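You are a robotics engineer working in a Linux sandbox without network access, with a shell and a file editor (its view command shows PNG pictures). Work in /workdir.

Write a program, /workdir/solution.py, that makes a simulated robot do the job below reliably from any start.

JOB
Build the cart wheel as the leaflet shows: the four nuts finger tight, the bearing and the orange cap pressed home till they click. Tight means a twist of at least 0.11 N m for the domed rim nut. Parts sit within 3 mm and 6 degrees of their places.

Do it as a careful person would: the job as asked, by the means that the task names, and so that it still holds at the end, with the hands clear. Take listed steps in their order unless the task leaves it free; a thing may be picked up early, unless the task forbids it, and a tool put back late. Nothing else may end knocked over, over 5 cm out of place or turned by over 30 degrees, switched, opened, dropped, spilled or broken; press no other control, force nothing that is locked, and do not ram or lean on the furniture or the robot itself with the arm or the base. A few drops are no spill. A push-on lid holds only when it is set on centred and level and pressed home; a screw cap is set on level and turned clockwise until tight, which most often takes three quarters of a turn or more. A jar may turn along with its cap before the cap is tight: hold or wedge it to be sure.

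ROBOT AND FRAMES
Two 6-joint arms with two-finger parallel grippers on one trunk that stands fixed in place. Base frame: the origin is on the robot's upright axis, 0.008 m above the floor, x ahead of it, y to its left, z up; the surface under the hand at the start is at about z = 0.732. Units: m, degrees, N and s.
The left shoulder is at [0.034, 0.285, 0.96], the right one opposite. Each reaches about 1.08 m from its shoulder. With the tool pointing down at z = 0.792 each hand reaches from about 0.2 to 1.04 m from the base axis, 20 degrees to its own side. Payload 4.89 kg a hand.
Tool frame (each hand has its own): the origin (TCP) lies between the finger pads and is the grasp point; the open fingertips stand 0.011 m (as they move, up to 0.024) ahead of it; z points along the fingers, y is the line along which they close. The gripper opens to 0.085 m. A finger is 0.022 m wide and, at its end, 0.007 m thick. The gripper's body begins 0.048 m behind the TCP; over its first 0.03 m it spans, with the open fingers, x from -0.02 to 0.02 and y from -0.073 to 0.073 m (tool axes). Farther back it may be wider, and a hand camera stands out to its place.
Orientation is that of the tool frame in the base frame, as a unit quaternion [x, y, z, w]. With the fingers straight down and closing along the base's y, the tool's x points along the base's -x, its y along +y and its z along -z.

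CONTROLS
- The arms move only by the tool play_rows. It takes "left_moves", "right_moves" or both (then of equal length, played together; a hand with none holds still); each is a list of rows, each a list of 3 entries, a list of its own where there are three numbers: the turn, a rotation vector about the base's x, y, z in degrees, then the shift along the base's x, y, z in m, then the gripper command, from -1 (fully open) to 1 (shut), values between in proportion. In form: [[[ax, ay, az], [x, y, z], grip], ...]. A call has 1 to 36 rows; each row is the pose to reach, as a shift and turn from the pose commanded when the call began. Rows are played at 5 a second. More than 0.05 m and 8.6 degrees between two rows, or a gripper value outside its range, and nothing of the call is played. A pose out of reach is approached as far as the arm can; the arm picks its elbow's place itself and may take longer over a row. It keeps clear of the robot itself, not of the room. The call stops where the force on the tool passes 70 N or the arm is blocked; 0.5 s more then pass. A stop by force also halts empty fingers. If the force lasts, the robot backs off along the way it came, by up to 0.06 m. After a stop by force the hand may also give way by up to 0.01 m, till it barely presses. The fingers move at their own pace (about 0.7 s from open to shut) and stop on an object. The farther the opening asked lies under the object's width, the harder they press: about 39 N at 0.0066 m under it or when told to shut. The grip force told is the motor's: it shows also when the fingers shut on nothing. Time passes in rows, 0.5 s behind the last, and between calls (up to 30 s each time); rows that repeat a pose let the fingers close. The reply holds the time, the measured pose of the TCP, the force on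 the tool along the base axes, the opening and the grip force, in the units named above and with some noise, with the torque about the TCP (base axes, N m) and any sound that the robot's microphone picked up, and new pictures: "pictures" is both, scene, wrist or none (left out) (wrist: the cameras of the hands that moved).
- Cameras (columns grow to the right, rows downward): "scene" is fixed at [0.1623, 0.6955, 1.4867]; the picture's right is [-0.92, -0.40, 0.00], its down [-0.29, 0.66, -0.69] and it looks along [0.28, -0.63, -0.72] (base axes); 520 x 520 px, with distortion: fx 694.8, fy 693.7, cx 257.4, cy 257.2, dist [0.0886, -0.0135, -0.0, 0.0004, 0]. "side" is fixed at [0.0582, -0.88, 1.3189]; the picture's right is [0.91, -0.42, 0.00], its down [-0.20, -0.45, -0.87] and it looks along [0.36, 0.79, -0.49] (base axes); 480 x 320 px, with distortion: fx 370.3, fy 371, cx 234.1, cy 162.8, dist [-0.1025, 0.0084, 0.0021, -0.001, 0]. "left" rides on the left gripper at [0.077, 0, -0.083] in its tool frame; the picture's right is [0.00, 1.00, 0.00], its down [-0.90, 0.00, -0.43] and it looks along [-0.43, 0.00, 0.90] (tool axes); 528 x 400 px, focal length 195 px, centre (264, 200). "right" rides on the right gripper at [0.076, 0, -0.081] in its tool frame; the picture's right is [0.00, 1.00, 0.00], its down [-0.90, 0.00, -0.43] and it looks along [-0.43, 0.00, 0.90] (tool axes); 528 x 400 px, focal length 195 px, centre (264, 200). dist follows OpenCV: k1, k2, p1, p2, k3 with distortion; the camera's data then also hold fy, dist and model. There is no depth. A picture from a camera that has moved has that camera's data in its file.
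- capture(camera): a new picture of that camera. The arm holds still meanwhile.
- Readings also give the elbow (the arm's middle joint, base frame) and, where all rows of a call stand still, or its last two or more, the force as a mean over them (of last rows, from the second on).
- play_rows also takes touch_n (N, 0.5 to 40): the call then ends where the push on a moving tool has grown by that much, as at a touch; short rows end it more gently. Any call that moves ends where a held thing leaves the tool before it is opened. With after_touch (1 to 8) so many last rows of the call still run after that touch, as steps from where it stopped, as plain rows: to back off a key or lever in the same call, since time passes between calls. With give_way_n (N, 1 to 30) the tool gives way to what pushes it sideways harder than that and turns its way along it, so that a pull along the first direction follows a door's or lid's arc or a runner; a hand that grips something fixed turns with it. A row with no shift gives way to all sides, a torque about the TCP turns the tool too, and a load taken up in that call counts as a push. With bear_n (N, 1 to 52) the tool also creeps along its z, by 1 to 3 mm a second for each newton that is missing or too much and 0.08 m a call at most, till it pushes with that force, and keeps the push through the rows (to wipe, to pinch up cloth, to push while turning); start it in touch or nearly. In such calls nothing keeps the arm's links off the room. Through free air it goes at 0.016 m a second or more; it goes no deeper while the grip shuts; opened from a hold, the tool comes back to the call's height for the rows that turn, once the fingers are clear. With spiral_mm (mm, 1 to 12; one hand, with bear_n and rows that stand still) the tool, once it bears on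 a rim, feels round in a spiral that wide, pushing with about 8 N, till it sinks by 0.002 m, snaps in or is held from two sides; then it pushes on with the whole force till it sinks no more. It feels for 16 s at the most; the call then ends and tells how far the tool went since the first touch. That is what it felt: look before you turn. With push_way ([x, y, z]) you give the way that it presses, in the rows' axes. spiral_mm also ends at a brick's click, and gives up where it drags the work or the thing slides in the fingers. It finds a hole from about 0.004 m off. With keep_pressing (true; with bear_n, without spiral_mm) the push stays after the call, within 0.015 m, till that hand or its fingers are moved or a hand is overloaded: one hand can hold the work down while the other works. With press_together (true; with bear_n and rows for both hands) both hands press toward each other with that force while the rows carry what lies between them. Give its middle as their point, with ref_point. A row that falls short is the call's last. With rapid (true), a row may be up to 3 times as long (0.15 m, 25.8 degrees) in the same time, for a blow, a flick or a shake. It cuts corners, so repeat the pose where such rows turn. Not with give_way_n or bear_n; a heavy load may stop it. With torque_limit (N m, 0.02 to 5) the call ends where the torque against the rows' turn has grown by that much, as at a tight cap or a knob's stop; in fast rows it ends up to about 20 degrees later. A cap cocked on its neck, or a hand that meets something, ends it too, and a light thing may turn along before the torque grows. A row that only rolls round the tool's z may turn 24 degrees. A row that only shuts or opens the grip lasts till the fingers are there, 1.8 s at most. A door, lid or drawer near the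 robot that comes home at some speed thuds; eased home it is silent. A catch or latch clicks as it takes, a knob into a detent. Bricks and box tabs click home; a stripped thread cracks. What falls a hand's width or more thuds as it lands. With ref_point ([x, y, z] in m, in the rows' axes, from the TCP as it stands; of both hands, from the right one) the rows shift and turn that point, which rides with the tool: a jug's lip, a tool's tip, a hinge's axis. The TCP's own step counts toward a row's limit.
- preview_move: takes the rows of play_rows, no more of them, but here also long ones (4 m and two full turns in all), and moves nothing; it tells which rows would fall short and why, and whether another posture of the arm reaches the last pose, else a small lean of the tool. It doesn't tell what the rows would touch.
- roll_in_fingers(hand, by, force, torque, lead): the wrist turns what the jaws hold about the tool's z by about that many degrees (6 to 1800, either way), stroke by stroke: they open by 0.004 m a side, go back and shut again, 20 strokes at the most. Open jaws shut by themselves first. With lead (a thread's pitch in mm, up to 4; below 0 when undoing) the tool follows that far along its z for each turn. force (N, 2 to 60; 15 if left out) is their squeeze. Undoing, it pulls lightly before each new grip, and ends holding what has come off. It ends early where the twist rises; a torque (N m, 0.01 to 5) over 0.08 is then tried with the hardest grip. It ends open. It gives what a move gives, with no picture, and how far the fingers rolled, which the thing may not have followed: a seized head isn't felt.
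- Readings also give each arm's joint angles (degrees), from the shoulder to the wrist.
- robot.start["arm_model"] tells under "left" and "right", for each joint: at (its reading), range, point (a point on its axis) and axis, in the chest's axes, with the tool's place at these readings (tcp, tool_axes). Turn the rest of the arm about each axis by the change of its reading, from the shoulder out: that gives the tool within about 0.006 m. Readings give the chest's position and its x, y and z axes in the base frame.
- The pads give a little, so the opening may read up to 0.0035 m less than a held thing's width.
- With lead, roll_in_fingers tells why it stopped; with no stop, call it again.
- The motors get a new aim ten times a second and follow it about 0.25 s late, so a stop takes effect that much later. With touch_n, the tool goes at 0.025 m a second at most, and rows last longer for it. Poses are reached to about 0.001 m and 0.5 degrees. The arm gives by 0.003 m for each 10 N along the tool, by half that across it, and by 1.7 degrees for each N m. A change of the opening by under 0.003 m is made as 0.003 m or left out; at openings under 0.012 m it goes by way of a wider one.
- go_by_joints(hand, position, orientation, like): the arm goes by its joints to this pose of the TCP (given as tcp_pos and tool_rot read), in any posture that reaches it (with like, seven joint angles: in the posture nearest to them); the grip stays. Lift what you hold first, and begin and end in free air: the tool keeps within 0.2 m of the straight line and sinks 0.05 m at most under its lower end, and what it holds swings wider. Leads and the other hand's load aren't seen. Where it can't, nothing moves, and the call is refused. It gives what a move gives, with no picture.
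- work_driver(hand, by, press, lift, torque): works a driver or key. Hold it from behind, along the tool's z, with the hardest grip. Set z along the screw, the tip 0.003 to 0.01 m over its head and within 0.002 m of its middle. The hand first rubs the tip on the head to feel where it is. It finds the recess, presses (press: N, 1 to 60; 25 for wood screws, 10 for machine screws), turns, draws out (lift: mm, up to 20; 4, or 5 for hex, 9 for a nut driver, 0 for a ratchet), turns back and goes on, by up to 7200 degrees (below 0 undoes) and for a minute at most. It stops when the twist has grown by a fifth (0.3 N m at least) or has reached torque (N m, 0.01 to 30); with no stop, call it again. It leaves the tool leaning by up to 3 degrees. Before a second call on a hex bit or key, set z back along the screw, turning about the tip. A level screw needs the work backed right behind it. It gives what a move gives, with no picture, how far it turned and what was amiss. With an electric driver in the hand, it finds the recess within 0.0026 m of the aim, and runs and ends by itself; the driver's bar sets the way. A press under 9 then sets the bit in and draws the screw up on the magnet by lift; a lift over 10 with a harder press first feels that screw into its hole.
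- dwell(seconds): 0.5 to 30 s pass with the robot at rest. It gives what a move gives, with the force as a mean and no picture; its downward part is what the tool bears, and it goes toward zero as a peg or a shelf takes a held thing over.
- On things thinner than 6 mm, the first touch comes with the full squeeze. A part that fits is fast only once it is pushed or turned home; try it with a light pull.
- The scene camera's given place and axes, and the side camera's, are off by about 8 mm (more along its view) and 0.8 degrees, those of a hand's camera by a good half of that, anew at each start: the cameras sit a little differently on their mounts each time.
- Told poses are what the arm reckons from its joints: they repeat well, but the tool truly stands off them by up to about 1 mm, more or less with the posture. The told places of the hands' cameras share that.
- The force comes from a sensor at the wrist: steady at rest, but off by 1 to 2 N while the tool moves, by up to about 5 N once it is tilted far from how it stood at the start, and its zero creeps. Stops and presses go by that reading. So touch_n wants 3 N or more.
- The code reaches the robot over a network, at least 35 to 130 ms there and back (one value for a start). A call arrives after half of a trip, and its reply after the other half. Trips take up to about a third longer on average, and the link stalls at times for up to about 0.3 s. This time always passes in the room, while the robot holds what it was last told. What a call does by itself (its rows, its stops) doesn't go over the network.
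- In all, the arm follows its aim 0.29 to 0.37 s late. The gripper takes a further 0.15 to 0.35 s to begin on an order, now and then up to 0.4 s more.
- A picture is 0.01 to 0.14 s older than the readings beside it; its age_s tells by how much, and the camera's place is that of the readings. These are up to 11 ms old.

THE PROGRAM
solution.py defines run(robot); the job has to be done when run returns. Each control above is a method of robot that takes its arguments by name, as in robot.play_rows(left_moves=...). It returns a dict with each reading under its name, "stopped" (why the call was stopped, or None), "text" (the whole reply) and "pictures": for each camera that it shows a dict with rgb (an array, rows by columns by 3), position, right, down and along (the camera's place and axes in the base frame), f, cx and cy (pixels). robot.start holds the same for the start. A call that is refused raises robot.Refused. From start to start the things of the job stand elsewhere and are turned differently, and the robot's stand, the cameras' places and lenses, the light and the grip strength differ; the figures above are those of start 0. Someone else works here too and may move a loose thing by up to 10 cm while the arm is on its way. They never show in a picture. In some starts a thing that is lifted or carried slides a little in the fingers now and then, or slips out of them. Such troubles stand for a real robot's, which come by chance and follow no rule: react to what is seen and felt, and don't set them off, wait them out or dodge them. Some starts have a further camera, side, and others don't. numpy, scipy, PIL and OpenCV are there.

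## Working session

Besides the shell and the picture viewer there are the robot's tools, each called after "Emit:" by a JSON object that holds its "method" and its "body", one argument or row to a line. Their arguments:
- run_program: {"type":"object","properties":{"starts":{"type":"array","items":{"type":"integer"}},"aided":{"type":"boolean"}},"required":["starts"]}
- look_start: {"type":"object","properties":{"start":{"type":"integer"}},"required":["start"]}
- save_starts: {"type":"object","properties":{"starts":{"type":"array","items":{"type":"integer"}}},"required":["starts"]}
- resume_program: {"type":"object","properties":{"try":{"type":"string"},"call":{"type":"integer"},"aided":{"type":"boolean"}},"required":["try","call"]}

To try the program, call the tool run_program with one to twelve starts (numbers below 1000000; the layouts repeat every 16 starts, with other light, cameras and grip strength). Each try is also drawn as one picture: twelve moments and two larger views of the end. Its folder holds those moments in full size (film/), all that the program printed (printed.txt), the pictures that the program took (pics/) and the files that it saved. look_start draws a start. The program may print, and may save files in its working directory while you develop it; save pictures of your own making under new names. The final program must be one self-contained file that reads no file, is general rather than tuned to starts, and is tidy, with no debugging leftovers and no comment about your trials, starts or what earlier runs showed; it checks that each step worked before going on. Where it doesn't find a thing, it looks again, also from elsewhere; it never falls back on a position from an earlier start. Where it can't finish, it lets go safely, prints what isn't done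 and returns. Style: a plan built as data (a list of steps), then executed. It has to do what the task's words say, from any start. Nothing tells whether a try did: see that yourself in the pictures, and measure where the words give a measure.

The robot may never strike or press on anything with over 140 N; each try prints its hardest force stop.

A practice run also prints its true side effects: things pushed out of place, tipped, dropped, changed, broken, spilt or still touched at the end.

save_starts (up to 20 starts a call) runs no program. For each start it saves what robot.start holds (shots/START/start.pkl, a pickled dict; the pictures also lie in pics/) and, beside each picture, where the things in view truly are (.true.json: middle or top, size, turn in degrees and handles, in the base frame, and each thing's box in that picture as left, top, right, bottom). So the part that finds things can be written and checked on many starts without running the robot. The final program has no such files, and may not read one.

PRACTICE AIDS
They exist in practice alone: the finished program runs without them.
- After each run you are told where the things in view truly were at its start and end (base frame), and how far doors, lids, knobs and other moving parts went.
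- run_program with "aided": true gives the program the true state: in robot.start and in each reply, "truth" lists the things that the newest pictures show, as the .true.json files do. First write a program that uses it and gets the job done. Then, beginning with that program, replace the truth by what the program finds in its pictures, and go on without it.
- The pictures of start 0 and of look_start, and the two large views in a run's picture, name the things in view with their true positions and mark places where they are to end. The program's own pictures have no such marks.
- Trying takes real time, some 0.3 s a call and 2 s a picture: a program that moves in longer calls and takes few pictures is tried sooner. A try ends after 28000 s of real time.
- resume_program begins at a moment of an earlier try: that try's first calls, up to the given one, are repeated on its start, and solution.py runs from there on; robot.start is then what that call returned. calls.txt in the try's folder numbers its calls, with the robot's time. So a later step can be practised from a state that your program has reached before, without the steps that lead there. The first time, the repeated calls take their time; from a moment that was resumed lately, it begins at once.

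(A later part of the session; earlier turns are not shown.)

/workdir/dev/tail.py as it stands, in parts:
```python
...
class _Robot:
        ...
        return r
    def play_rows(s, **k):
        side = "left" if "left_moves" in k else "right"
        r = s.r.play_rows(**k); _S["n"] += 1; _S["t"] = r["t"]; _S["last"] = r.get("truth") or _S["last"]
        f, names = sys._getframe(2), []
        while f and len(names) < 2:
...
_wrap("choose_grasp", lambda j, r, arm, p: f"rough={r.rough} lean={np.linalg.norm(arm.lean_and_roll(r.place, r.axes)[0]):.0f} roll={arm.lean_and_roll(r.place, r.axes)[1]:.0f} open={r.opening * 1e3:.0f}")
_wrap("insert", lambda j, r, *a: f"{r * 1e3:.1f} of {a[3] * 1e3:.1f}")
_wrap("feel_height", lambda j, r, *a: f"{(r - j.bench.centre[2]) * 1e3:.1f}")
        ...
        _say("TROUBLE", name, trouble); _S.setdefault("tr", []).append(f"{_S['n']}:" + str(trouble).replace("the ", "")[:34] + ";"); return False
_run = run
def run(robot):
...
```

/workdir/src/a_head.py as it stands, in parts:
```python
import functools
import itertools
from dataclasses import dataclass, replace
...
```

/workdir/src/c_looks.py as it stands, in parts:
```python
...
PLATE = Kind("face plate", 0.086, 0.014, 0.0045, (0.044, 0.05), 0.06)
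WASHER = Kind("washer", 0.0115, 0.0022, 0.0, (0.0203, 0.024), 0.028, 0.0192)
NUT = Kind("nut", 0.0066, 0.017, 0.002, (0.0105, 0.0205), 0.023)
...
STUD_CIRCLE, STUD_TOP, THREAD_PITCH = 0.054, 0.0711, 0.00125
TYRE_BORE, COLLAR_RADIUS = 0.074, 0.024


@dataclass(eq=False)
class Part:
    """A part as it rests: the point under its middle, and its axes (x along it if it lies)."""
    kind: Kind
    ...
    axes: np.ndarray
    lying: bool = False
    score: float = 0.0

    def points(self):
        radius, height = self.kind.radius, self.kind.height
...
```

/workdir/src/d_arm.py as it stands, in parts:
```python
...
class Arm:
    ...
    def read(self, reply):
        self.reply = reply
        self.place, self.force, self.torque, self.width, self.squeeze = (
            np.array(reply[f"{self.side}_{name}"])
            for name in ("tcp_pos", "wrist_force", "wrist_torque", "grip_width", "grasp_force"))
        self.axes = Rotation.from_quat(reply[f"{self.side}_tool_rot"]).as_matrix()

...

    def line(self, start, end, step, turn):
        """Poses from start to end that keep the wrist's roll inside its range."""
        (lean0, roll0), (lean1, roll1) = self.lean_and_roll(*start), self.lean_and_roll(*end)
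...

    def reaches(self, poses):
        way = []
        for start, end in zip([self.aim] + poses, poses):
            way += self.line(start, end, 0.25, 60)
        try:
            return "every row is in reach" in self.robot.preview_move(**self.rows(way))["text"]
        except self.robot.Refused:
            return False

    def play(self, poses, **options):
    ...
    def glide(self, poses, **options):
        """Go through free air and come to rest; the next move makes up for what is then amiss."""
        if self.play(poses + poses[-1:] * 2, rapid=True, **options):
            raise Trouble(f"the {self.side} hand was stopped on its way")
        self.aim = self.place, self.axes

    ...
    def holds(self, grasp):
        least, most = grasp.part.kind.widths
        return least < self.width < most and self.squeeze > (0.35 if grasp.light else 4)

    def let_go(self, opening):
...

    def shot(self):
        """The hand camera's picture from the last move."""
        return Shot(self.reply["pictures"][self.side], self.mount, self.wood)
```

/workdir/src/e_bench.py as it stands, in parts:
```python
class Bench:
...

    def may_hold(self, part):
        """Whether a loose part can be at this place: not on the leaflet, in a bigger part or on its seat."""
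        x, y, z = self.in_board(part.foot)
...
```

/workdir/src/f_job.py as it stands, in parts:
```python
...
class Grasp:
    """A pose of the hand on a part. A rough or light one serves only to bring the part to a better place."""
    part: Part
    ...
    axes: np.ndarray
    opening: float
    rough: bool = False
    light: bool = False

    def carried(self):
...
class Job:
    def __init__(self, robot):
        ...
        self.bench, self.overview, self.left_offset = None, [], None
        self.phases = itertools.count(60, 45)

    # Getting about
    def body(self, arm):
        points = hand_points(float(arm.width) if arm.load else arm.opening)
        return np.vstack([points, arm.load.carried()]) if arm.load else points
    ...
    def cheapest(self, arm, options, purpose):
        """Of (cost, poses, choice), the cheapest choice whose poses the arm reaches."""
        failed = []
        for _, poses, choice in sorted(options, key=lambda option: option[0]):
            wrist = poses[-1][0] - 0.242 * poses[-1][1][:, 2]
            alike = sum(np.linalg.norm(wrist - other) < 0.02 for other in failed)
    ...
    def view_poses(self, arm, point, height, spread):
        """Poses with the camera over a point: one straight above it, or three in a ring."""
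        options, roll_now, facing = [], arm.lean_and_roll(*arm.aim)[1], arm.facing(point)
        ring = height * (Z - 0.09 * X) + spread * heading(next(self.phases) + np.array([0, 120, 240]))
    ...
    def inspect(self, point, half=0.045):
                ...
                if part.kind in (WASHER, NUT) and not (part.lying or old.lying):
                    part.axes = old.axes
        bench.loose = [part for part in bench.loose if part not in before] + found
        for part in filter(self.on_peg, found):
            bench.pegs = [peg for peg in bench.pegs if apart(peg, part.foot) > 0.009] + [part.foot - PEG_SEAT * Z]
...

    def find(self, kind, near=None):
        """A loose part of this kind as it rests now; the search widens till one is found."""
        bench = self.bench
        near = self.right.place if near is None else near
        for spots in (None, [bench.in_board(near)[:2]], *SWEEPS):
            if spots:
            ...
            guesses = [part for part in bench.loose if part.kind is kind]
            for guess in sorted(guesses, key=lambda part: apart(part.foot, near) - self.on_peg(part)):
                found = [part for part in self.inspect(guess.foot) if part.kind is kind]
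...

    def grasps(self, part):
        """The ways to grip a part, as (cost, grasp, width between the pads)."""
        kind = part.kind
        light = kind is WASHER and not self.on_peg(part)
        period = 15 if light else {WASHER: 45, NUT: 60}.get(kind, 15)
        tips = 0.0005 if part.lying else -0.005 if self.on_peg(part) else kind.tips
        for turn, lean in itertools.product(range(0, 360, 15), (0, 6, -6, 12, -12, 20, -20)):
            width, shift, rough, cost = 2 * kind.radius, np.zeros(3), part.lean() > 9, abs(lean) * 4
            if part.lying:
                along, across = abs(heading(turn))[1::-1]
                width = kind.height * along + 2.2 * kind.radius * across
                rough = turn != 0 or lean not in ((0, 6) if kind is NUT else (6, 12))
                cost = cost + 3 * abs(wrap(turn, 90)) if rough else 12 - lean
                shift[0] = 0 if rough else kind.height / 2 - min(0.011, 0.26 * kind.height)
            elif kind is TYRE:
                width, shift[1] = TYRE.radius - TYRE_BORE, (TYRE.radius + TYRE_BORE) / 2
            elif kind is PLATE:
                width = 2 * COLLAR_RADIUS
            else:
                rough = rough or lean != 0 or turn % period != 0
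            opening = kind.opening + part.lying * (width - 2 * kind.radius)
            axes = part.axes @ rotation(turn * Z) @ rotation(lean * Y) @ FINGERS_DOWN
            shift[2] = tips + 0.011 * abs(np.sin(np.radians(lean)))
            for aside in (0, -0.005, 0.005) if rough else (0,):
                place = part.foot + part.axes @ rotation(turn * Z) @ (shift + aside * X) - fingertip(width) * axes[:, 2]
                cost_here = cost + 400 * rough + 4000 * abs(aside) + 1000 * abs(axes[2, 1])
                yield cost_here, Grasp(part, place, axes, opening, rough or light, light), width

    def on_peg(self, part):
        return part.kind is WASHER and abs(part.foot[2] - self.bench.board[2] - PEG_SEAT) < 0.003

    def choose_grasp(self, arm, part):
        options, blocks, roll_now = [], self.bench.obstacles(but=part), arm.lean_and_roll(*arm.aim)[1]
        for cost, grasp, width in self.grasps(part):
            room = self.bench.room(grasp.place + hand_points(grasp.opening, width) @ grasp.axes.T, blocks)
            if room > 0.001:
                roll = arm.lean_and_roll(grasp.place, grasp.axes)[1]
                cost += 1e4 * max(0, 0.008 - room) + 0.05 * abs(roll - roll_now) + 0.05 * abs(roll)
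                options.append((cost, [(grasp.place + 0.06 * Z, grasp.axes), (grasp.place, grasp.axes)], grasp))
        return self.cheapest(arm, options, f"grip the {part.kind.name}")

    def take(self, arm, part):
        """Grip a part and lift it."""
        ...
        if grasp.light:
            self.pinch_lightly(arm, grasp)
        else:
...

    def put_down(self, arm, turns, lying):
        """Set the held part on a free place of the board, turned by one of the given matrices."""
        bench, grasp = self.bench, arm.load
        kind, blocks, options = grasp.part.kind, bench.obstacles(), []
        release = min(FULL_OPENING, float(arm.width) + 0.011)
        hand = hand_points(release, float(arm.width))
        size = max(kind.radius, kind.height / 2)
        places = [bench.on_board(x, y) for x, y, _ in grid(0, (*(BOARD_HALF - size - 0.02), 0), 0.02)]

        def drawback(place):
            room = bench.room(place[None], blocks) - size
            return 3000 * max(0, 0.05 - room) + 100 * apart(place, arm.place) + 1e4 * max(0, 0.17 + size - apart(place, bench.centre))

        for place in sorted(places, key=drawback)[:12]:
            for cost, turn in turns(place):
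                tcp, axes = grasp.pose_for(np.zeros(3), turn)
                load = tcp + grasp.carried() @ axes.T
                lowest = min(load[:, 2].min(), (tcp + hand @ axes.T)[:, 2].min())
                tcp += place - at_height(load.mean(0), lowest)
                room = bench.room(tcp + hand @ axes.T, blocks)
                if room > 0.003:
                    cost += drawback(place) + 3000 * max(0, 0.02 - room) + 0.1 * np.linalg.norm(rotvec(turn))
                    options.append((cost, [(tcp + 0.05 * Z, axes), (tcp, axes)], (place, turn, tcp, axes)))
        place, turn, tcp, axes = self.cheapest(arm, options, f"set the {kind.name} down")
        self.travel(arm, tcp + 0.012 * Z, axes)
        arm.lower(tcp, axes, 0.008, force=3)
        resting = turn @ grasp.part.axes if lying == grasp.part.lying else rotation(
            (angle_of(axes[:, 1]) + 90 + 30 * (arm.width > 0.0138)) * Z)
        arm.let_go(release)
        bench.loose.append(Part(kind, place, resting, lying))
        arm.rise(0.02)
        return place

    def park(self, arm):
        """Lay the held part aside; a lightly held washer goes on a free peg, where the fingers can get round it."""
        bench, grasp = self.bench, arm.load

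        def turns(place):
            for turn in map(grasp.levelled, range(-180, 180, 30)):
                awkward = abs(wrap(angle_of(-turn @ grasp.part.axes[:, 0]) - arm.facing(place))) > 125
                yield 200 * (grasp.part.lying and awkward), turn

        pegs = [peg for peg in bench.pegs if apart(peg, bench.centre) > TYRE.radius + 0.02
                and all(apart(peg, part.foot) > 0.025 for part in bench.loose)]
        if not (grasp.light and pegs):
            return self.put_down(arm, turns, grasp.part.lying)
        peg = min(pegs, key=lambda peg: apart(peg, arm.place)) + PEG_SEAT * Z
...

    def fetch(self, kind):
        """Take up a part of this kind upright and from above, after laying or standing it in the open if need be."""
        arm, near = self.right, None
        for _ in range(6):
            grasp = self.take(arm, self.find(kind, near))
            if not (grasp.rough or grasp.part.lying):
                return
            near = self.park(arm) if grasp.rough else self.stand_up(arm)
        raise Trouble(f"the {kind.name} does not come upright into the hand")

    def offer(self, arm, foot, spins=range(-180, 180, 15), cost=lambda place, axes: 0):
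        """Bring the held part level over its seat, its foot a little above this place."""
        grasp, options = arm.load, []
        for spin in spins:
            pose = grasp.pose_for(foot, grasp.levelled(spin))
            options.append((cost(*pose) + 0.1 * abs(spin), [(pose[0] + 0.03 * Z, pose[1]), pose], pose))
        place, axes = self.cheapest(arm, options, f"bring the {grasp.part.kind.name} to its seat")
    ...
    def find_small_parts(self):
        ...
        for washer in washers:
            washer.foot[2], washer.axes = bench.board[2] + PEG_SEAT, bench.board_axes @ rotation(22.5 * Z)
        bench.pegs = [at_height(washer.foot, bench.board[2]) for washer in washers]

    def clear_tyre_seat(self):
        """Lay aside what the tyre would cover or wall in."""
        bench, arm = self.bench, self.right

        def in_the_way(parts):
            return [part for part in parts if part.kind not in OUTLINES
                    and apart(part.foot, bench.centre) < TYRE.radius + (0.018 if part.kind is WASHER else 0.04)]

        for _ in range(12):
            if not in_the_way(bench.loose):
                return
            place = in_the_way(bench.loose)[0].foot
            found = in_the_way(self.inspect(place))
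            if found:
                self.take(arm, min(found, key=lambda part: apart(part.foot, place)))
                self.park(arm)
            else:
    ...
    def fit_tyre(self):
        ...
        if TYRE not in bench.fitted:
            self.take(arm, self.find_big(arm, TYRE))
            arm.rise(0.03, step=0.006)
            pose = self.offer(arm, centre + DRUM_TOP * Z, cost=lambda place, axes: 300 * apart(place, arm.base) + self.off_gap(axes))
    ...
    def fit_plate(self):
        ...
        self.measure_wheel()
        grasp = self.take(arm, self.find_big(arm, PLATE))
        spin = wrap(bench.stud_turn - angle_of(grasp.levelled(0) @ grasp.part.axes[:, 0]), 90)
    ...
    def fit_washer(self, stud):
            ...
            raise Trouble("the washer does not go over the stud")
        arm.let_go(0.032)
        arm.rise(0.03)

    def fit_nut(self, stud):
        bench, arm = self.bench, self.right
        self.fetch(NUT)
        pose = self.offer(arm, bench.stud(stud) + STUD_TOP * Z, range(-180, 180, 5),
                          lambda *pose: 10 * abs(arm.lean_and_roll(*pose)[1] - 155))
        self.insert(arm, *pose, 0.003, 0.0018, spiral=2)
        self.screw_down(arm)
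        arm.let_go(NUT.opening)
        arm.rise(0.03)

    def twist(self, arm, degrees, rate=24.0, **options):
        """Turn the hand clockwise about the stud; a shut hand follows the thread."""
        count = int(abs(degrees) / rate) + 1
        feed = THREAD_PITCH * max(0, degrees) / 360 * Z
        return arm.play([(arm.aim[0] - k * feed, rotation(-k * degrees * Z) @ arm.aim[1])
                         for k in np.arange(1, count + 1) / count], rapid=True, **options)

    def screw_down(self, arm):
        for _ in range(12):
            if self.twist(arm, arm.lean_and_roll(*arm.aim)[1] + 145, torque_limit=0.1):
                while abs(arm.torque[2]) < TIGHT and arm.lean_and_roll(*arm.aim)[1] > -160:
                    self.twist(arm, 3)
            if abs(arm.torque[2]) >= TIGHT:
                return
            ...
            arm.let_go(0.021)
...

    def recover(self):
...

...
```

```bash
cd /workdir && grep -h -o -E "(the torque grew|the force on the tool changed|sound|heard|crack|thud|a [a-z]+ (snap|click)).*" runs/026*/log.txt | cut -c1-90 | sort | uniq -c | sort -rn | head; cp -r src dev/src_v1; cd dev && cat > e1.py <<'EOF'
from ed import *
sub('''    lying: bool = False
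    score: float = 0.0
''','''    lying: bool = False
    score: float = 0.0
    under: "Part" = None
''')
sub('''"""A part as it rests: the point under its middle, and its axes (x along it if it lies)."""''','''"""A part as it rests: the point under its middle, its axes (x along it if it lies), the part that it covers."""''')
sub('Kind("washer", 0.0115, 0.0022, 0.0, (0.0203, 0.024), 0.028, 0.0192)','Kind("washer", 0.0115, 0.0022, -0.0009, (0.0204, 0.024), 0.029, 0.0192)')
# arm
sub('''        self.place, self.force, self.torque, self.width, self.squeeze = (
            np.array(reply[f"{self.side}_{name}"])
            for name in ("tcp_pos", "wrist_force", "wrist_torque", "grip_width", "grasp_force"))
''','''        self.place, self.force, self.torque = (
            np.array(reply[f"{self.side}_{name}"]) for name in ("tcp_pos", "wrist_force", "wrist_torque"))
        self.width = reply[f"{self.side}_grip_width"]
''')
redef('reaches','''
    def reaches(self, poses):
        way = [pose for start, end in zip([self.aim] + poses, poses) for pose in self.line(start, end, 0.06, 12)]
        way = way[::-(len(way) // 36 + 1)][::-1]
        try:
            return "every row is in reach" in self.robot.preview_move(**self.rows(way))["text"]
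        except self.robot.Refused:
            return False
''')
redef('play','''
    def call(self, control, **arguments):
        try:
            self.read(control(**arguments))
        except self.robot.Refused as refusal:
            raise Trouble(f"a move was refused: {refusal}")

    def play(self, poses, **options):
        """Go through the poses; tells whether the touch or twist that was asked for stopped the hand."""
        while poses:
            batch, poses = poses[:36], poses[36:]
            self.call(self.robot.play_rows, **self.rows(batch), **options)
            stopped = self.reply["stopped"]
            pushed_to = self.place if stopped else self.place - GIVE * self.force[2] * Z, self.axes
            short = "out of reach" in self.reply["text"] or np.linalg.norm(pushed_to[0] - batch[-1][0]) > 0.012
            self.aim = pushed_to if stopped or short or "bear_n" in options else batch[-1]
            if self.load and not self.holds(self.load):
                raise Trouble(f"the {self.load.part.kind.name} slipped out of the fingers")
            if stopped and "left the tool" in stopped:
                poses = self.resumed(batch) + poses
            elif stopped and options.keys() & {"touch_n", "torque_limit", "bear_n"}:
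                return True
            elif stopped or short and "bear_n" not in options:
                raise Trouble(stopped or f"the {self.side} hand fell short of its aim")
        return False
''')
sub('''        if self.play(poses + poses[-1:] * 2, rapid=True, **options):
            raise Trouble(f"the {self.side} hand was stopped on its way")
''','''        self.play(poses + poses[-1:] * 2, rapid=True, **options)
''')
sub('''        return least < self.width < most and self.squeeze > (0.35 if grasp.light else 4)
''','''        return least < self.width < most and self.opening < least
''')
sub('''    def shot(self):
''','''    def twist(self, degrees, **options):
        """Turn the hand clockwise, following a thread down, or back at the same height."""
        count = int(abs(degrees) / 24) + 1
        feed = THREAD_PITCH * max(0, degrees) / 360 * Z
        return self.play([(self.aim[0] - k * feed, rotation(-k * degrees * Z) @ self.aim[1])
                          for k in np.arange(1, count + 1) / count], rapid=True, **options)

    def unscrew(self):
        self.call(self.robot.roll_in_fingers, hand=self.side, by=-1800, force=40, torque=1, lead=-1000 * THREAD_PITCH)
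        self.aim = self.place, self.axes

    def shot(self):
''')
sub('''    def line(self, start, end, step, turn):
''','''    def roll(self):
        return self.lean_and_roll(*self.aim)[1]

    def line(self, start, end, step, turn):
''')
sub('''"""A pose of the hand on a part. A rough or light one serves only to bring the part to a better place."""''','''"""A pose of the hand on a part. A rough one serves only to bring the part to a better place."""''')
sub('''    opening: float
    rough: bool = False
    light: bool = False
''','''    width: float
    opening: float
    tips: float
    rough: bool
''')
sub('''    def may_hold(self, part):
''','''    def on_peg(self, part):
        return part.kind is WASHER and abs(part.foot[2] - self.board[2] - PEG_SEAT) < 0.003

    def in_tyres_way(self, part):
        """Whether the tyre would cover a small part or wall it in."""
        reach = TYRE.radius + (0.018 if part.kind is WASHER else 0.04)
        return part.kind not in OUTLINES and apart(part.foot, self.centre) < reach

    def may_hold(self, part):
''')
s=open('/workdir/src/f_job.py').read()
s=s.replace('float(arm.width)','arm.width').replace('arm.lean_and_roll(*arm.aim)[1]','arm.roll()').replace('filter(self.on_peg','filter(bench.on_peg').replace('near) - self.on_peg(part)','near) - bench.on_peg(part)')
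import re
s=re.sub(r'    def twist\(self, arm.*?\n\n','',s,flags=re.S)
open('/workdir/src/f_job.py','w').write(s)
redef('on_peg' if 0 else 'pinch_lightly','')
sub('''    def on_peg(self, part):
        return part.kind is WASHER and abs(part.foot[2] - self.bench.board[2] - PEG_SEAT) < 0.003

''','')
sub('''        self.phases = itertools.count(60, 45)
''','''        self.phases, self.chance, self.setbacks = itertools.count(60, 45), np.random.default_rng(0), 0
''')
sub('''        """Of (cost, poses, choice), the cheapest choice whose poses the arm reaches."""
        failed = []
        for _, poses, choice in sorted(options, key=lambda option: option[0]):
''','''        """Of (cost, poses, choice), the cheapest choice whose poses the arm reaches; after a setback, others get a turn."""
        failed = []
        for _, poses, choice in sorted(options, key=lambda option: option[0] + 15 * self.setbacks * self.chance.random()):
''')
sub('''                    part.axes = old.axes
''','''                    part.axes, part.under = old.axes, old.under
''')
redef('grasps','''
    def grasps(self, part):
        """The ways to grip a part, each with its cost."""
        kind, on_peg = part.kind, self.bench.on_peg(part)
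        tips = 0.0005 if part.lying else -0.003 if part.under else -0.005 if on_peg else kind.tips
        stacked = on_peg and (part.under or self.bench.in_tyres_way(part))
        frame = part.axes @ rotation(WASHER_FLAT * (kind is WASHER and not stacked) * Z)
        for turn, lean in itertools.product(range(0, 360, 15), (0, 6, -6, 12, -12, 20, -20)):
            width, shift, rough, cost = 2 * kind.radius, np.zeros(3), part.lean() > 9, abs(lean) * 4
            if part.lying:
                along, across = abs(heading(turn))[1::-1]
                width = kind.height * along + 2.2 * kind.radius * across
                rough = turn != 0 or lean not in ((0, 6) if kind is NUT else (6, 12))
                cost = cost + 3 * abs(wrap(turn, 90)) if rough else 12 - lean
                shift[0] = 0 if rough else kind.height / 2 - min(0.011, 0.26 * kind.height)
            elif kind is TYRE:
                width, shift[1] = TYRE.radius - TYRE_BORE, (TYRE.radius + TYRE_BORE) / 2
            elif kind is PLATE:
                width = 2 * COLLAR_RADIUS
            elif kind is WASHER and not on_peg:
                # Only the pads' corners get low enough on a washer that lies flat.
                if turn % 45 or abs(lean) < 12:
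                    continue
                rough, shift[0] = True, -np.sign(lean) * 0.0107
            else:
                rough = rough or lean != 0 or turn % {WASHER: 45, NUT: 60}.get(kind, 15) != 0
            opening = kind.opening + part.lying * (width - 2 * kind.radius)
            axes = frame @ rotation(turn * Z) @ rotation(lean * Y) @ FINGERS_DOWN
            shift[2] = tips + 0.011 * abs(np.sin(np.radians(lean)))
            for aside in (0, -0.005, 0.005) if rough and kind is not WASHER else (0,):
                place = part.foot + frame @ rotation(turn * Z) @ (shift + aside * X) - fingertip(width) * axes[:, 2]
                yield (cost + 400 * rough + 4000 * abs(aside) + 1000 * abs(axes[2, 1]),
                       Grasp(part, place, axes, width, opening, tips, rough))
''')
redef('choose_grasp','''
    def choose_grasp(self, arm, part):
        options, blocks, roll_now = [], self.bench.obstacles(but=part), arm.roll()
        for cost, grasp in self.grasps(part):
            room = self.bench.room(grasp.place + hand_points(grasp.opening, grasp.width) @ grasp.axes.T, blocks)
            if room > 0.001:
                roll = arm.lean_and_roll(grasp.place, grasp.axes)[1]
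                cost += 1e4 * max(0, 0.008 - room) + 0.05 * abs(roll - roll_now) + 0.05 * abs(roll)
                options.append((cost, [(grasp.place + 0.06 * Z, grasp.axes), (grasp.place, grasp.axes)], grasp))
        return self.cheapest(arm, options, f"grip the {part.kind.name}")
''')
redef('take','''
    def close_on(self, arm, part):
        """Bring the fingers round a part and shut them; low grips take their height from a touch of the ground."""
        grasp = self.choose_grasp(arm, part)
        low = abs(grasp.tips) < 0.0025
        hover = part.points()[:, 2].max() - part.foot[2] - grasp.tips + 0.014
        arm.opening = grasp.opening
        self.settle_at(arm, grasp.place + hover * Z, grasp.axes)
        if arm.lower(grasp.place - low * grasp.tips * Z, grasp.axes, 0.004 * low):
            if arm.place[2] > grasp.place[2] + 0.002:
                arm.rise(hover)
                raise Trouble(f"the fingers met something on their way to the {part.kind.name}")
            arm.rise(grasp.tips if low else 0.001)
        arm.grip(part.kind.shut)
        return grasp

    def take(self, arm, part):
        """Grip a part and lift it; tells whether the fingers got it."""
        grasp = self.close_on(arm, part)
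        if arm.holds(grasp):
            arm.load = grasp
            self.bench.loose.remove(part)
            self.bench.loose += [part.under] if part.under else []
            arm.rise(0.009, step=0.0015 if part.kind is TYRE else 0.004)
        else:
            arm.grip(grasp.opening)
            arm.rise(0.02)
            part.axes = rotation(9 * (part.kind is WASHER) * Z) @ part.axes
        return arm.load is grasp
''')
redef('put_down','''
    def put_down(self, arm, turns, lying):
        """Set the held part on a free place of the board, turned by one of the given matrices."""
        bench, grasp = self.bench, arm.load
        kind, blocks, options = grasp.part.kind, bench.obstacles(), []
        release = min(FULL_OPENING, arm.width + 0.011)
        hand = hand_points(release, arm.width)
        size = max(kind.radius, kind.height / 2)
        places = [bench.on_board(x, y) for x, y, _ in grid(0, (*(BOARD_HALF - size - 0.02), 0), 0.03)]

        def drawback(place):
            crowded = max(0, 0.05 + size - bench.room(place[None], blocks))
            near_wheel = max(0, 0.17 + size - apart(place, bench.centre))
            near_base = max(0, 0.42 - apart(place, arm.base))
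            return 3000 * crowded + 1e4 * near_wheel + 500 * near_base + 200 * apart(place, arm.place)

        for place in sorted(places, key=drawback)[:16]:
            for cost, turn in turns(place):
                tcp, axes = grasp.pose_for(np.zeros(3), turn)
                load = tcp + grasp.carried() @ axes.T
                lowest = min(load[:, 2].min(), (tcp + hand @ axes.T)[:, 2].min())
                tcp += place - at_height(load.mean(0), lowest)
                room = bench.room(tcp + hand @ axes.T, blocks)
                if room > 0.003:
                    cost += drawback(place) + 3000 * max(0, 0.02 - room) + 0.1 * np.linalg.norm(rotvec(turn))
                    level = rotation(-arm.lean_and_roll(tcp, axes)[0]) @ axes
                    poses = [(tcp + 0.04 * Z, level), (tcp + 0.04 * Z, axes), (tcp, axes)]
                    options.append((cost, poses, (place, turn, poses)))
        place, turn, (above, _, (tcp, axes)) = self.cheapest(arm, options, f"set the {kind.name} down")
        self.travel(arm, tcp + 0.012 * Z, axes, [above])
        arm.lower(tcp, axes, 0.008, force=3)
        resting = turn @ grasp.part.axes if lying == grasp.part.lying else rotation(
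            (angle_of(axes[:, 1]) + 90 + 30 * (arm.width > NUT_CORNERS)) * Z)
        arm.let_go(release)
        bench.loose.append(Part(kind, place, resting, lying))
        arm.rise(0.02)
        return place

    def hang_up(self, arm):
        """Put the held washer on an outer peg, its corners over the flats of one that hangs there already."""
        bench, grasp, choices = self.bench, arm.load, []
        for peg in bench.pegs:
            under = next((part for part in bench.loose if apart(peg, part.foot) < 0.025), None)
            washer = Part(WASHER, peg + PEG_SEAT * Z, np.eye(3), under=under)
            if not bench.in_tyres_way(washer) and (under is None or bench.on_peg(under) and not under.under):
                choices.append(washer)
        if not choices:
            return None
        washer = min(choices, key=lambda washer: apart(washer.foot, arm.place) + bool(washer.under))
        spins = np.arange(-180, 180, 45.0)
        if washer.under:
            spins += wrap(angle_of(washer.under.axes[:, 0]) + WASHER_FLAT - angle_of(grasp.part.axes[:, 0]), 45)
        hand, blocks = hand_points(WASHER.opening + 0.003, arm.width), bench.obstacles(but=washer.under or washer)
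        place, axes = self.offer(arm, washer.foot + 0.004 * Z, spins,
                                 lambda place, axes: -1e4 * min(0.008, bench.room(place + hand @ axes.T, blocks)))
        arm.lower(place, axes, 0.001, force=3)
        arm.let_go(WASHER.opening)
        washer.axes = axes @ grasp.axes.T @ grasp.part.axes
        bench.loose = [part for part in bench.loose if part is not washer.under] + [washer]
        arm.rise(0.02)
        return washer.foot
''')
redef('park','''
    def park(self, arm):
        """Lay the held part aside where the fingers can get round it."""
        grasp = arm.load

        def turns(place):
            for turn in map(grasp.levelled, range(-180, 180, 30)):
                awkward = abs(wrap(angle_of(-turn @ grasp.part.axes[:, 0]) - arm.facing(place))) > 125
                yield 200 * (grasp.part.lying and awkward), turn

        place = self.hang_up(arm) if grasp.part.kind is WASHER else None
        return self.put_down(arm, turns, grasp.part.lying) if place is None else place
''')
redef('fetch','''
    def fetch(self, kind):
        """Take up a part of this kind upright and from above, after laying or standing it in the open if need be."""
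        arm, near = self.left if kind is TYRE else self.right, self.right.place
        for _ in range(10):
            part = self.find_big(arm, kind) if kind in OUTLINES else self.find(kind, near)
            if not self.take(arm, part):
                near = part.foot
            elif arm.load.rough:
                near = self.park(arm)
            elif part.lying:
                near = self.stand_up(arm)
            else:
                return arm.load
        raise Trouble(f"the {kind.name} does not come upright into the hand")
''')
sub('''    def find(self, kind, near=None):''','''    def find(self, kind, near):''')
sub('''        near = self.right.place if near is None else near
''','')
sub('''bench.board[2] + PEG_SEAT, bench.board_axes @ rotation(22.5 * Z)''','''bench.board[2] + PEG_SEAT, bench.board_axes''')
redef('clear_tyre_seat','''
    def clear_tyre_seat(self):
        bench, arm = self.bench, self.right
        for washer in [part for part in bench.loose if bench.on_peg(part) and not bench.in_tyres_way(part)]:
            self.inspect(washer.foot)
        for _ in range(20):
            guess = next(filter(bench.in_tyres_way, bench.loose), None)
            if guess is None:
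                return
            found = list(filter(bench.in_tyres_way, self.inspect(guess.foot)))
            if not found:
                self.survey([bench.in_board(guess.foot)[:2]])
            elif self.take(arm, min(found, key=lambda part: apart(part.foot, guess.foot))):
                self.park(arm)
        raise Trouble("parts are still in the tyre's way")
''')
sub('''            self.take(arm, self.find_big(arm, TYRE))
''','''            self.fetch(TYRE)
''')
sub('''grasp = self.take(arm, self.find_big(arm, PLATE))''','''grasp = self.fetch(PLATE)''')
sub('''        arm.let_go(0.032)
        arm.rise(0.03)
''','''        arm.let_go(0.032)
        arm.rise(0.03)
        seat = bench.stud(stud) + PLATE_TOP * Z
        edge = rings((WASHER.radius, WASHER.height))
        if best_place(self.views(arm, seat), edge, grid(seat, (0.002, 0.002, 0), 0.0005), 1)[1] < 0.4:
            bench.loose.append(Part(WASHER, seat, np.eye(3)))
            raise Trouble("the washer is not on its stud")
''')
redef('fit_nut','''
    def fit_nut(self, stud):
        arm, point = self.right, self.bench.stud(stud)
        nut = self.nut_on(point) if self.setbacks else None
        self.screw_down(arm, self.close_on(arm, nut) if nut else self.start_nut(point))
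        nut = self.nut_on(point)
        if nut and nut.foot[2] > point[2] + PLATE_TOP + WASHER.height + 0.002:
            grasp = self.close_on(arm, nut)
            arm.unscrew()
            arm.load = grasp if arm.width < 0.016 else None
            raise Trouble("the nut jammed on its way down")
        if not nut:
            raise Trouble("the nut is not on its stud")

    def nut_on(self, stud):
        """The nut on a stud as a touch finds it, if there is one."""
        top = self.feel_height(self.right, stud + (STUD_TOP + 0.007) * Z, hover=0.02)
        return Part(NUT, at_height(stud, top - NUT.height), np.eye(3)) if top > stud[2] + STUD_TOP + 0.003 else None

    def start_nut(self, stud):
        arm = self.right
        grasp = self.fetch(NUT)
        pose = self.offer(arm, stud + STUD_TOP * Z, range(-180, 180, 5), lambda *pose: 10 * abs(arm.lean_and_roll(*pose)[1] - 155))
        if not 0.0012 < self.insert(arm, *pose, 0.004, 0.0018, spiral=2) < 0.0064:
            raise Trouble("the nut does not find its stud")
        arm.load = None
        return grasp
''')
redef('screw_down','''
    def screw_down(self, arm, grasp):
        """Turn the nut in long strokes, gripping anew across its flats, till it is tight."""
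        for _ in range(10):
            if not arm.holds(grasp):
                raise Trouble("the nut has left its stud")
            if arm.twist(max(3, arm.roll() + 145), torque_limit=0.1):
                while arm.torque[2] < TIGHT and arm.roll() > -165:
                    arm.twist(3)
            tight, on_corners = arm.torque[2] >= TIGHT, arm.width > NUT_CORNERS
            arm.grip(0.022)
            if tight:
                return arm.rise(0.03)
            arm.twist(30 * on_corners - 60 * int((165 - arm.roll()) / 60))
            arm.grip(NUT.shut)
        raise Trouble("the nut does not come tight")
''')
redef('recover','''
    def recover(self):
        """After a step has failed: lay aside what is still held, and note where something has fallen."""
        for arm in (self.left, self.right):
            if arm.load and arm.holds(arm.load):
                arm.rise(0.02, step=0.005)
                self.park(arm)
            elif arm.load:
                part, foot = arm.load.part, arm.place + arm.axes @ arm.load.carried().mean(0)
                self.bench.loose.append(replace(part, foot=at_height(foot, self.bench.levels(foot, 1e-6)[0]), under=None))
                arm.let_go(part.kind.opening)
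                arm.rise(0.02)
            elif arm.width > arm.opening + 0.001:
                arm.grip(arm.width + 0.008)
''')
sub('''TYRE_BORE, COLLAR_RADIUS = 0.074, 0.024
''','''TYRE_BORE, COLLAR_RADIUS = 0.074, 0.024
WASHER_FLAT = 22.5  # degrees from one of the washer's eight corners to the middle of a side
NUT_CORNERS = 0.0139  # a wider grip than this is across the nut's corners
''')
sub('''        for _ in range(TRIES):
''','''        for job.setbacks in range(TRIES):
''')
EOF
python3 e1.py && ./build.sh
```

```text
    307 the force on the tool changed by as much as was  
     20 the torque grew by the amount asked; the command 
     10 heard: snap 
1442 solution.py
```

```bash
cd /workdir/dev && cat > e2.py <<'EOF'
from ed import *
import re
s=open('/workdir/src/f_job.py').read()
s=s[:s.index('TRIES = 6')]+'''TRIES = 8


def carry_out(job, action, *arguments):
    """Try a step till it works; tells whether it did."""
    for job.setbacks in range(TRIES):
        try:
            job.recover()
            action(job, *arguments)
            return True
        except Trouble as trouble:
            print(trouble)
    return False


def run(robot):
    job = Job(robot)
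    for index, (_, *step) in enumerate(PLAN):
        if not carry_out(job, *step):
            job.give_up()
            print("Not done:", "; ".join(name for name, *_ in PLAN[index:]))
            return
    print("The wheel is built.")
'''
s=re.sub(r'SWEEPS = \(.*?\n\)\n','''SWEEPS = (
    [(0.05, 0.07), (-0.13, 0.07), (-0.13, -0.14), (0.04, -0.15), (0.09, -0.44), (-0.11, -0.48), (-0.12, -0.31)],
    [(x, y) for x, ys in ((-0.17, (0.2, 0, -0.2, -0.4, -0.6)), (0, (-0.58, -0.38, -0.2, 0, 0.2)),
                          (0.15, (0.15, -0.05, -0.25)), (0.2, (-0.42, -0.6))) for y in ys],
    [(-0.17, 0.38), (0, 0.36), (0.13, 0.34), (0.1, 0.52), (-0.1, 0.54)],
)
''',s,flags=re.S)
s=s.replace('''                arm.grip(arm.width + 0.008)
''','''                arm.grip(arm.width + 0.008)

    def give_up(self):
        """Set down what is held where it is, and take the hands away."""
        for arm in (self.left, self.right):
            with contextlib.suppress(Trouble):
                if arm.load:
                    arm.move(at_height(arm.aim[0], self.bench.board[2]), step=0.004, touch_n=6)
            with contextlib.suppress(Trouble):
                arm.let_go(arm.width + 0.01)
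                self.withdraw(arm)
''').replace('elif arm.width > arm.opening + 0.001:','elif arm.opening <= WASHER.shut and arm.width > arm.opening + 0.001:')
open('/workdir/src/f_job.py','w').write(s)
sub('import functools\n','import contextlib\nimport functools\n')
t=open('tail.py').read()
t=t[:t.index('def attempt')]+'''def carry_out(job, action, *arguments):
    name = action.__name__
    for job.setbacks in range(TRIES):
        _say("STEP", name, *arguments)
        try:
            job.recover(); getattr(Job, name)(job, *arguments); return True
        except Trouble as trouble:
            _say("TROUBLE", name, trouble); _S.setdefault("tr", []).append(f"{_S['n']}:" + str(trouble).replace("the ", "")[:34] + ";")
    return False
'''+t[t.index('_run = run'):]
t=t.replace('''    def play_rows(s, **k):''','''    def roll_in_fingers(s, **k):
        r = s.r.roll_in_fingers(**k); _S["n"] += 1; _say("  roll", _mm(r["right_tcp_pos"]), r["right_grip_width"], r["text"][:200].replace("\\n", " ")); return r
    def play_rows(s, **k):''').replace('sys._getframe(2)','sys._getframe(3)').replace('_wrap("insert"','_wrap("take", lambda j, r, arm, p: f"{r} {arm.width * 1e3:.1f}")\n_wrap("insert"')
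open('tail.py','w').write(t)
EOF
python3 e2.py && ./build.sh
```

```text
1458 solution.py
```

Emit:
{"method": "run_program", "body": {
  "starts": [112,116,122,126],
  "aided": true
}}

```text
start 112: the program ran to its end; ended at 1154 s after 637 calls; force stops 0; side effects: none; picture: runs/030_start112/film.png
truly, at the start (base frame, m): flat-free tyre middle [0.442, 0.24, 0.786], turned 180.0 degrees; rim face plate middle [0.493, -0.259, 0.767], turned -68.0 degrees; bearing spacer tube middle [0.558, -0.4, 0.781], turned -3.0 degrees; rim washer middle [0.292, 0.085, 0.77], turned -88.0 degrees; rim washer middle [0.294, 0.023, 0.77], turned -88.0 degrees; rim washer middle [0.296, -0.039, 0.77], turned -88.0 degrees; rim washer middle [0.298, -0.101, 0.77], turned -88.0 degrees; wheel bearing middle [0.565, -0.452, 0.76], turned -81.0 degrees; hub dust cap middle [0.384, -0.435, 0.766], turned 38.0 degrees; domed rim nut middle [0.253, -0.152, 0.754], turned -94.0 degrees; domed rim nut middle [0.301, -0.39, 0.766], turned 109.0 degrees; domed rim nut middle [0.327, -0.178, 0.766], turned 1.0 degrees; domed rim nut middle [0.34, -0.358, 0.766], turned -19.0 degrees; wheel rim middle [0.423, -0.016, 0.798], turned -88.0 degrees; cart wheel leaflet middle [0.771, -0.018, 0.88], turned -94.0 degrees; cart wheel kit board middle [0.423, -0.016, 0.764], turned -88.0 degrees
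truly, at the end (base frame, m): flat-free tyre middle [0.423, -0.015, 0.789], turned 103.0 degrees; rim face plate middle [0.423, -0.015, 0.823], turned -89.0 degrees; bearing spacer tube middle [0.423, -0.015, 0.803], turned 31.0 degrees; rim washer middle [0.386, -0.053, 0.82], turned -164.0 degrees; rim washer middle [0.384, 0.022, 0.82], turned -96.0 degrees; rim washer middle [0.461, 0.024, 0.82], turned -97.0 degrees; rim washer middle [0.462, -0.053, 0.82], turned -164.0 degrees; wheel bearing middle [0.423, -0.015, 0.831], turned -79.0 degrees; hub dust cap middle [0.423, -0.015, 0.836], turned 68.0 degrees; domed rim nut middle [0.386, -0.054, 0.829], turned 6.0 degrees; domed rim nut middle [0.384, 0.022, 0.829], turned 67.0 degrees; domed rim nut middle [0.461, 0.024, 0.829], turned 3.0 degrees; domed rim nut middle [0.462, -0.053, 0.829], turned -128.0 degrees
The wheel is built.
395:nut has left its stud;

start 116: the program ran to its end; ended at 1162 s after 767 calls; force stops 0; side effects: none; picture: runs/030_start116/film.png
truly, at the start (base frame, m): flat-free tyre middle [0.553, 0.12, 0.778], turned 71.0 degrees; rim face plate middle [0.5, -0.388, 0.759], turned -77.0 degrees; bearing spacer tube middle [0.519, -0.607, 0.75], turned -4.0 degrees; rim washer middle [0.354, -0.018, 0.762], turned -97.0 degrees; rim washer middle [0.346, -0.079, 0.762], turned -97.0 degrees; rim washer middle [0.339, -0.141, 0.762], turned -97.0 degrees; rim washer middle [0.331, -0.202, 0.762], turned -97.0 degrees; wheel bearing middle [0.394, -0.568, 0.753], turned 93.0 degrees; hub dust cap middle [0.266, -0.49, 0.758], turned -130.0 degrees; domed rim nut middle [0.308, -0.261, 0.758], turned 87.0 degrees; domed rim nut middle [0.506,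 -0.536, 0.758], turned 126.0 degrees; domed rim nut middle [0.358, -0.247, 0.758], turned 100.0 degrees; domed rim nut middle [0.346, -0.415, 0.758], turned -137.0 degrees; wheel rim middle [0.468, -0.137, 0.79], turned -97.0 degrees; cart wheel kit board middle [0.468, -0.137, 0.756], turned -97.0 degrees; cart wheel leaflet middle [0.792, -0.233, 0.873], turned -101.0 degrees
truly, at the end (base frame, m): 
The wheel is built.
552:stopped in row 6 (right hand): arm;

start 122: the program ran to its end; ended at 1179 s after 671 calls; force stops 0; side effects: none; picture: runs/030_start122/film.png
truly, at the start (base frame, m): flat-free tyre middle [0.516, 0.291, 0.768], turned -17.0 degrees; rim face plate middle [0.527, -0.276, 0.749], turned -72.0 degrees; bearing spacer tube middle [0.519, -0.44, 0.763], turned 36.0 degrees; rim washer middle [0.352, 0.081, 0.752], turned -92.0 degrees; rim washer middle [0.349, 0.019, 0.752], turned -92.0 degrees; rim washer middle [0.346, -0.043, 0.752], turned -92.0 degrees; rim washer middle [0.344, -0.104, 0.752], turned -92.0 degrees; wheel bearing middle [0.317, -0.281, 0.748], turned -166.0 degrees; hub dust cap middle [0.652, -0.519, 0.736], turned 177.0 degrees; domed rim nut middle [0.366, -0.172, 0.748], turned 110.0 degrees; domed rim nut middle [0.303, -0.435, 0.748], turned 53.0 degrees; domed rim nut middle [0.323, -0.162, 0.748], turned -54.0 degrees; domed rim nut middle [0.319, -0.339, 0.748], turned 124.0 degrees; wheel rim middle [0.475, -0.029, 0.78], turned -92.0 degrees; cart wheel kit board middle [0.475, -0.029, 0.746], turned -92.0 degrees; cart wheel leaflet middle [0.823, -0.092, 0.863], turned -110.0 degrees
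truly, at the end (base frame, m): flat-free tyre middle [0.476, -0.028, 0.771], turned -120.0 degrees; rim face plate middle [0.475, -0.028, 0.805], turned -93.0 degrees; bearing spacer tube middle [0.475, -0.028, 0.785], turned 49.0 degrees; rim washer middle [0.435, -0.065, 0.802], turned -153.0 degrees; rim washer middle [0.439, 0.012, 0.802], turned -100.0 degrees; rim washer middle [0.515, 0.008, 0.802], turned -109.0 degrees; rim washer middle [0.512, -0.068, 0.802], turned -152.0 degrees; wheel bearing middle [0.475, -0.029, 0.814], turned -165.0 degrees; hub dust cap middle [0.475, -0.029, 0.819], turned 147.0 degrees; domed rim nut middle [0.515, 0.008, 0.811], turned -8.0 degrees; domed rim nut middle [0.512, -0.069, 0.811], turned -7.0 degrees; domed rim nut middle [0.435, -0.065, 0.811], turned -3.0 degrees; domed rim nut middle [0.439, 0.011, 0.811], turned 61.0 degrees
The wheel is built.

start 126: the program ran to its end; ended at 325 s after 211 calls; force stops 0; side effects: none; picture: runs/030_start126/film.png
truly, at the start (base frame, m): flat-free tyre middle [0.496, 0.259, 0.774], turned 14.0 degrees; rim face plate middle [0.672, -0.257, 0.754], turned -64.0 degrees; bearing spacer tube middle [0.552, -0.489, 0.756], turned 169.0 degrees; rim washer middle [0.444, 0.069, 0.757], turned -84.0 degrees; rim washer middle [0.451, 0.008, 0.757], turned -84.0 degrees; rim washer middle [0.458, -0.054, 0.757], turned -84.0 degrees; rim washer middle [0.465, -0.115, 0.757], turned -84.0 degrees; wheel bearing middle [0.647, -0.413, 0.754], turned -94.0 degrees; hub dust cap middle [0.519, -0.281, 0.753], turned 104.0 degrees; domed rim nut middle [0.527, -0.164, 0.754], turned 125.0 degrees; domed rim nut middle [0.541, -0.34, 0.754],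 turned 105.0 degrees; domed rim nut middle [0.483, -0.233, 0.756], turned -58.0 degrees; domed rim nut middle [0.466, -0.398, 0.754], turned -33.0 degrees; wheel rim middle [0.583, -0.021, 0.785], turned -84.0 degrees; cart wheel kit board middle [0.583, -0.021, 0.751], turned -84.0 degrees; cart wheel leaflet middle [0.903, 0.054, 0.868], turned -73.0 degrees
truly, at the end (base frame, m): flat-free tyre middle [0.583, -0.02, 0.776], turned -62.0 degrees; rim face plate middle [0.652, -0.203, 0.781], turned -70.0 degrees; bearing spacer tube middle [0.552, -0.489, 0.756], turned 169.0 degrees; rim washer middle [0.444, 0.069, 0.757], turned -84.0 degrees; rim washer middle [0.444, 0.07, 0.759], turned -106.0 degrees; rim washer middle [0.465, -0.116, 0.759], turned -106.0 degrees; wheel bearing middle [0.647, -0.413, 0.754], turned -94.0 degrees; hub dust cap middle [0.519, -0.281, 0.753], turned 104.0 degrees; domed rim nut middle [0.543, -0.206, 0.754], turned 155.0 degrees; domed rim nut middle [0.541, -0.34, 0.754], turned 105.0 degrees; domed rim nut middle [0.483, -0.233, 0.756], turned -58.0 degrees; domed rim nut middle [0.466, -0.398, 0.754], turned -33.0 degrees
Not done: put on the face plate; measure the studs; put on washer 1; put on washer 2; put on washer 3; put on washer 4; measure the studs; screw on nut 1; screw on nut 2; screw on nut 3; screw on nut 4; measure the hub; put in the spacer tube; press in the bearing; press on the cap; take the hands clear
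143:face plate slipped out of fingers; 157:right hand finds no way to grip fa; 165:right hand finds no way to grip fa; 173:right hand finds no way to grip fa; 181:right hand finds no way to grip fa; 189:right hand finds no way to grip fa; 197:right hand finds no way to grip fa; 205:right hand finds no way to grip fa;
```

```bash
cd /workdir; W=150 dev/lg.sh 030 112 389 402; echo; W=190 dev/lg.sh 030 116 546 555; echo; W=170 dev/lg.sh 030 126 139 158
```

```text
 389 684.2 glide<travel r 30 [-36.8 40.2 105.3] F [-1. 0. -0.] Tz=0.03 w=12.9/38 held[-0.3 0.2 -3.7] tilt=0 
 390 685.6 glide<settle_at r 3 [-36.6 40.3 106.3] F [-1. -0. -1.] Tz=0.04 w=12.9/39 held[-0.5 0.3 -3.7] tilt=0 
 391 688.0 lower<insert r 7 [-36.5 39.8 94.5] F [-0. -0. -1.] Tz=0.02 w=12.9/39 held[-0.5 -0.2 -3.5] tilt=0 the force on the tool changed by as much a
 391 688.0 insert 3.1 of 4.0
 392 691.3 twist<screw_down r 13 [-35.6 40.7 95.4] F [ 0. -1. 4.] Tz=0.01 w=12.9/39 
 393 693.1 grip<screw_down r 1 [-35.6 40.8 95.4] F [-1. 0. -0.] Tz=0.01 w=22.1/0 
 394 696.4 twist<screw_down r 13 [-35.9 40.5 93.5] F [-0. 0. -0.] Tz=0.03 w=22.1/0 
 395 697.7 grip<screw_down r 1 [-36. 40.6 96. ] F [-2. -2. 5.] Tz=0.02 w=0.0/29 
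 395 697.7 TROUBLE fit_nut the nut has left its stud
 395 697.7 STEP fit_nut 1
 396 698.9 glide<travel r 13 [-36.2 40.4 120.5] F [-1. 0. -1.] Tz=0.0 w=0.0/30 the held thing left the tool; the commanded pose 
 397 702.0 glide<travel r 12 [-36.2 40.4 122.3] F [-0. 1. -2.] Tz=0.0 w=0.0/30 
 398 703.4 glide<settle_at r 3 [-36.1 40.2 122.4] F [-0. 0. -1.] Tz=0.0 w=0.0/30 
 399 706.5 lower<feel_height r 12 [-37.2 40.3 95.9] F [-0. 0. -0.] Tz=0.01 w=0.0/30 the force on the tool changed by as much as was 
 399 706.5 feel_height 71.7
 401 710.4 glide<travel r 15 [-122.8 -461.4 76.1] F [-1. 0. -1.] Tz=0.02 w=0.0/30 PIC
 402 711.9 glide<travel r 4 [ -85. -421.2 76.6] F [-1. -0. -1.] Tz=-0.01 w=0.0/30 PIC

 546 815.0 preview right hand would fall short: row 16, 17 (row 16: the arm would meet the robot's body; short by 0.02 m and 0.0 degrees; no clear po
 547 815.0 preview right hand would fall short: row 17, 18 (row 17: the arm would meet the robot's body; short by 0.018 m and 0.0 degrees; no clear p
 548 815.0 preview right hand would fall short: row 17, 18 (row 17: the arm would meet the robot's body; short by 0.02 m and 0.0 degrees; no clear po
 549 815.0 preview right hand would fall short: row 13, 14, 15, 16, 17, 18, 19, 20 (row 13: the arm would meet the robot's body; short by 0.005 m and
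 550 815.0 preview right hand would fall short: row 14, 15, 16, 17, 18, 19, 20 (row 14: the arm would meet the robot's body; short by 0.006 m and 8.0
 551 815.0 choose_grasp rough=True lean=20 roll=-5 open=23
 552 823.8 glide<travel r 8 [-277.9 -55. 78.1] F [-1. 0. -1.] Tz=0.02 w=22.7/0 the arm was blocked (arm near the robot's body); 
 552 823.8 TROUBLE fit_nut stopped in row 6 (right hand): the arm was blocked (arm near the robot's body); the commanded pose is now the measured one
 552 823.8 STEP fit_nut 3
 553 826.3 glide<travel r 9 [ 38.4 -37.7 121.8] F [-0. -0. 0.] Tz=-0.02 w=0.0/38 
 554 827.6 glide<settle_at r 3 [ 38.6 -39. 122.7] F [-1. -0. -1.] Tz=-0.02 w=0.0/38 
 555 830.7 lower<feel_height r 12 [ 38.7 -37.7 95.6] F [-2. 0. 2.] Tz=0.0 w=0.0/37 
 555 830.7 feel_height 71.4

 139 221.4 lower<close_on r 10 [ 57.4 -242.1 24.9] F [0. 0. 0.] Tz=0.0 w=60.0/0 
 140 223.3 grip<close_on r 1 [ 57.9 -242. 25.7] F [0. 1. 2.] Tz=0.07 w=46.4/38 
 141 224.6 move<rise r 3 [ 58.4 -242. 34.3] F [ 0. 0. -3.] Tz=-0.01 w=46.4/37 held[-3.7 0.4 0. ] tilt=0 
 141 224.6 take True 46.4
 143 226.5 glide<travel r 14 [ 26.5 -111.9 125.6] F [-0. 1. -0.] Tz=0.03 w=18.2/2 held[-58.7 -49.7 75.8] tilt=19 the held thing left the tool; the commanded pose 
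 143 226.5 TROUBLE fit_plate the face plate slipped out of the fingers
 143 226.5 STEP fit_plate
 144 228.2 grip<let_go r 1 [ 26.5 -112.2 125.7] F [ 0. 0. -0.] Tz=0.03 w=60.4/0 
 145 229.3 move<rise r 2 [ 26.6 -112. 146.1] F [ 0. 0. -0.] Tz=0.01 w=60.4/0 
 147 231.1 glide<travel r 5 [ 93.5 -32.7 146.9] F [-0. -0. 0.] Tz=0.0 w=60.4/0 PIC
 148 232.7 glide<travel r 4 [ 41.9 11.3 146.9] F [0. 0. 0.] Tz=-0.01 w=60.4/0 PIC
 149 234.2 glide<travel r 4 [ 28.2 -56.3 146.7] F [ 0. 0. -0.] Tz=0.01 w=60.4/0 PIC
 149 234.2 measure_wheel [582.5 -20.2 747.2] 51.0 err [-0.5 -0.2 0.2] -0.0
 151 236.2 glide<travel r 5 [ 100.6 -134. 132.5] F [-0. 0. 0.] Tz=0.01 w=60.4/0 PIC
 152 237.7 glide<travel r 4 [ 48.8 -128. 133.6] F [1. 0. 0.] Tz=0.01 w=60.4/0 PIC
 153 239.2 glide<travel r 4 [ 70. -176. 132.5] F [-0. 1. 0.] Tz=0.01 w=60.4/0 PIC
 155 241.5 glide<travel r 5 [ -41. -271.8 133.1] F [ 0. 0. -0.] Tz=0.02 w=60.4/0 PIC
 156 243.0 glide<travel r 4 [ -87.6 -293.6 133.2] F [ 0. 0. -0.] Tz=0.03 w=60.4/0 PIC
 157 244.5 glide<travel r 4 [ -45.8 -323.7 132.8] F [-0. 0. 0.] Tz=0.0 w=60.4/0 PIC
 157 244.5 find_big <plate [ -93. -252. -8.] lean=4 s=0.51 err=[-133.8 -77.7 -7.5] dyaw=118 tilt=19>
 157 244.5 TROUBLE fit_plate the right hand finds no way to grip the face plate
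 157 244.5 STEP fit_plate
```

```bash
cd /workdir && ls runs/030_start126/film | tail -4; python3 -c "
import cv2,glob,numpy as np
f=sorted(glob.glob('runs/030_start126/pics/*.png'))[-1]; a=cv2.imread(f)
g=sorted(glob.glob('runs/030_start126/film/*.png'))[-3]; b=cv2.imread(g); print(g,b.shape); b=cv2.resize(b,None,fx=400/b.shape[0],fy=400/b.shape[0])
cv2.imwrite('/tmp/a.png',np.hstack([a,b]))"
```

```text
08_190s.png
09_225s.png
10_280s.png
11_325s.png
runs/030_start126/film/09_225s.png (400, 640, 3)
```

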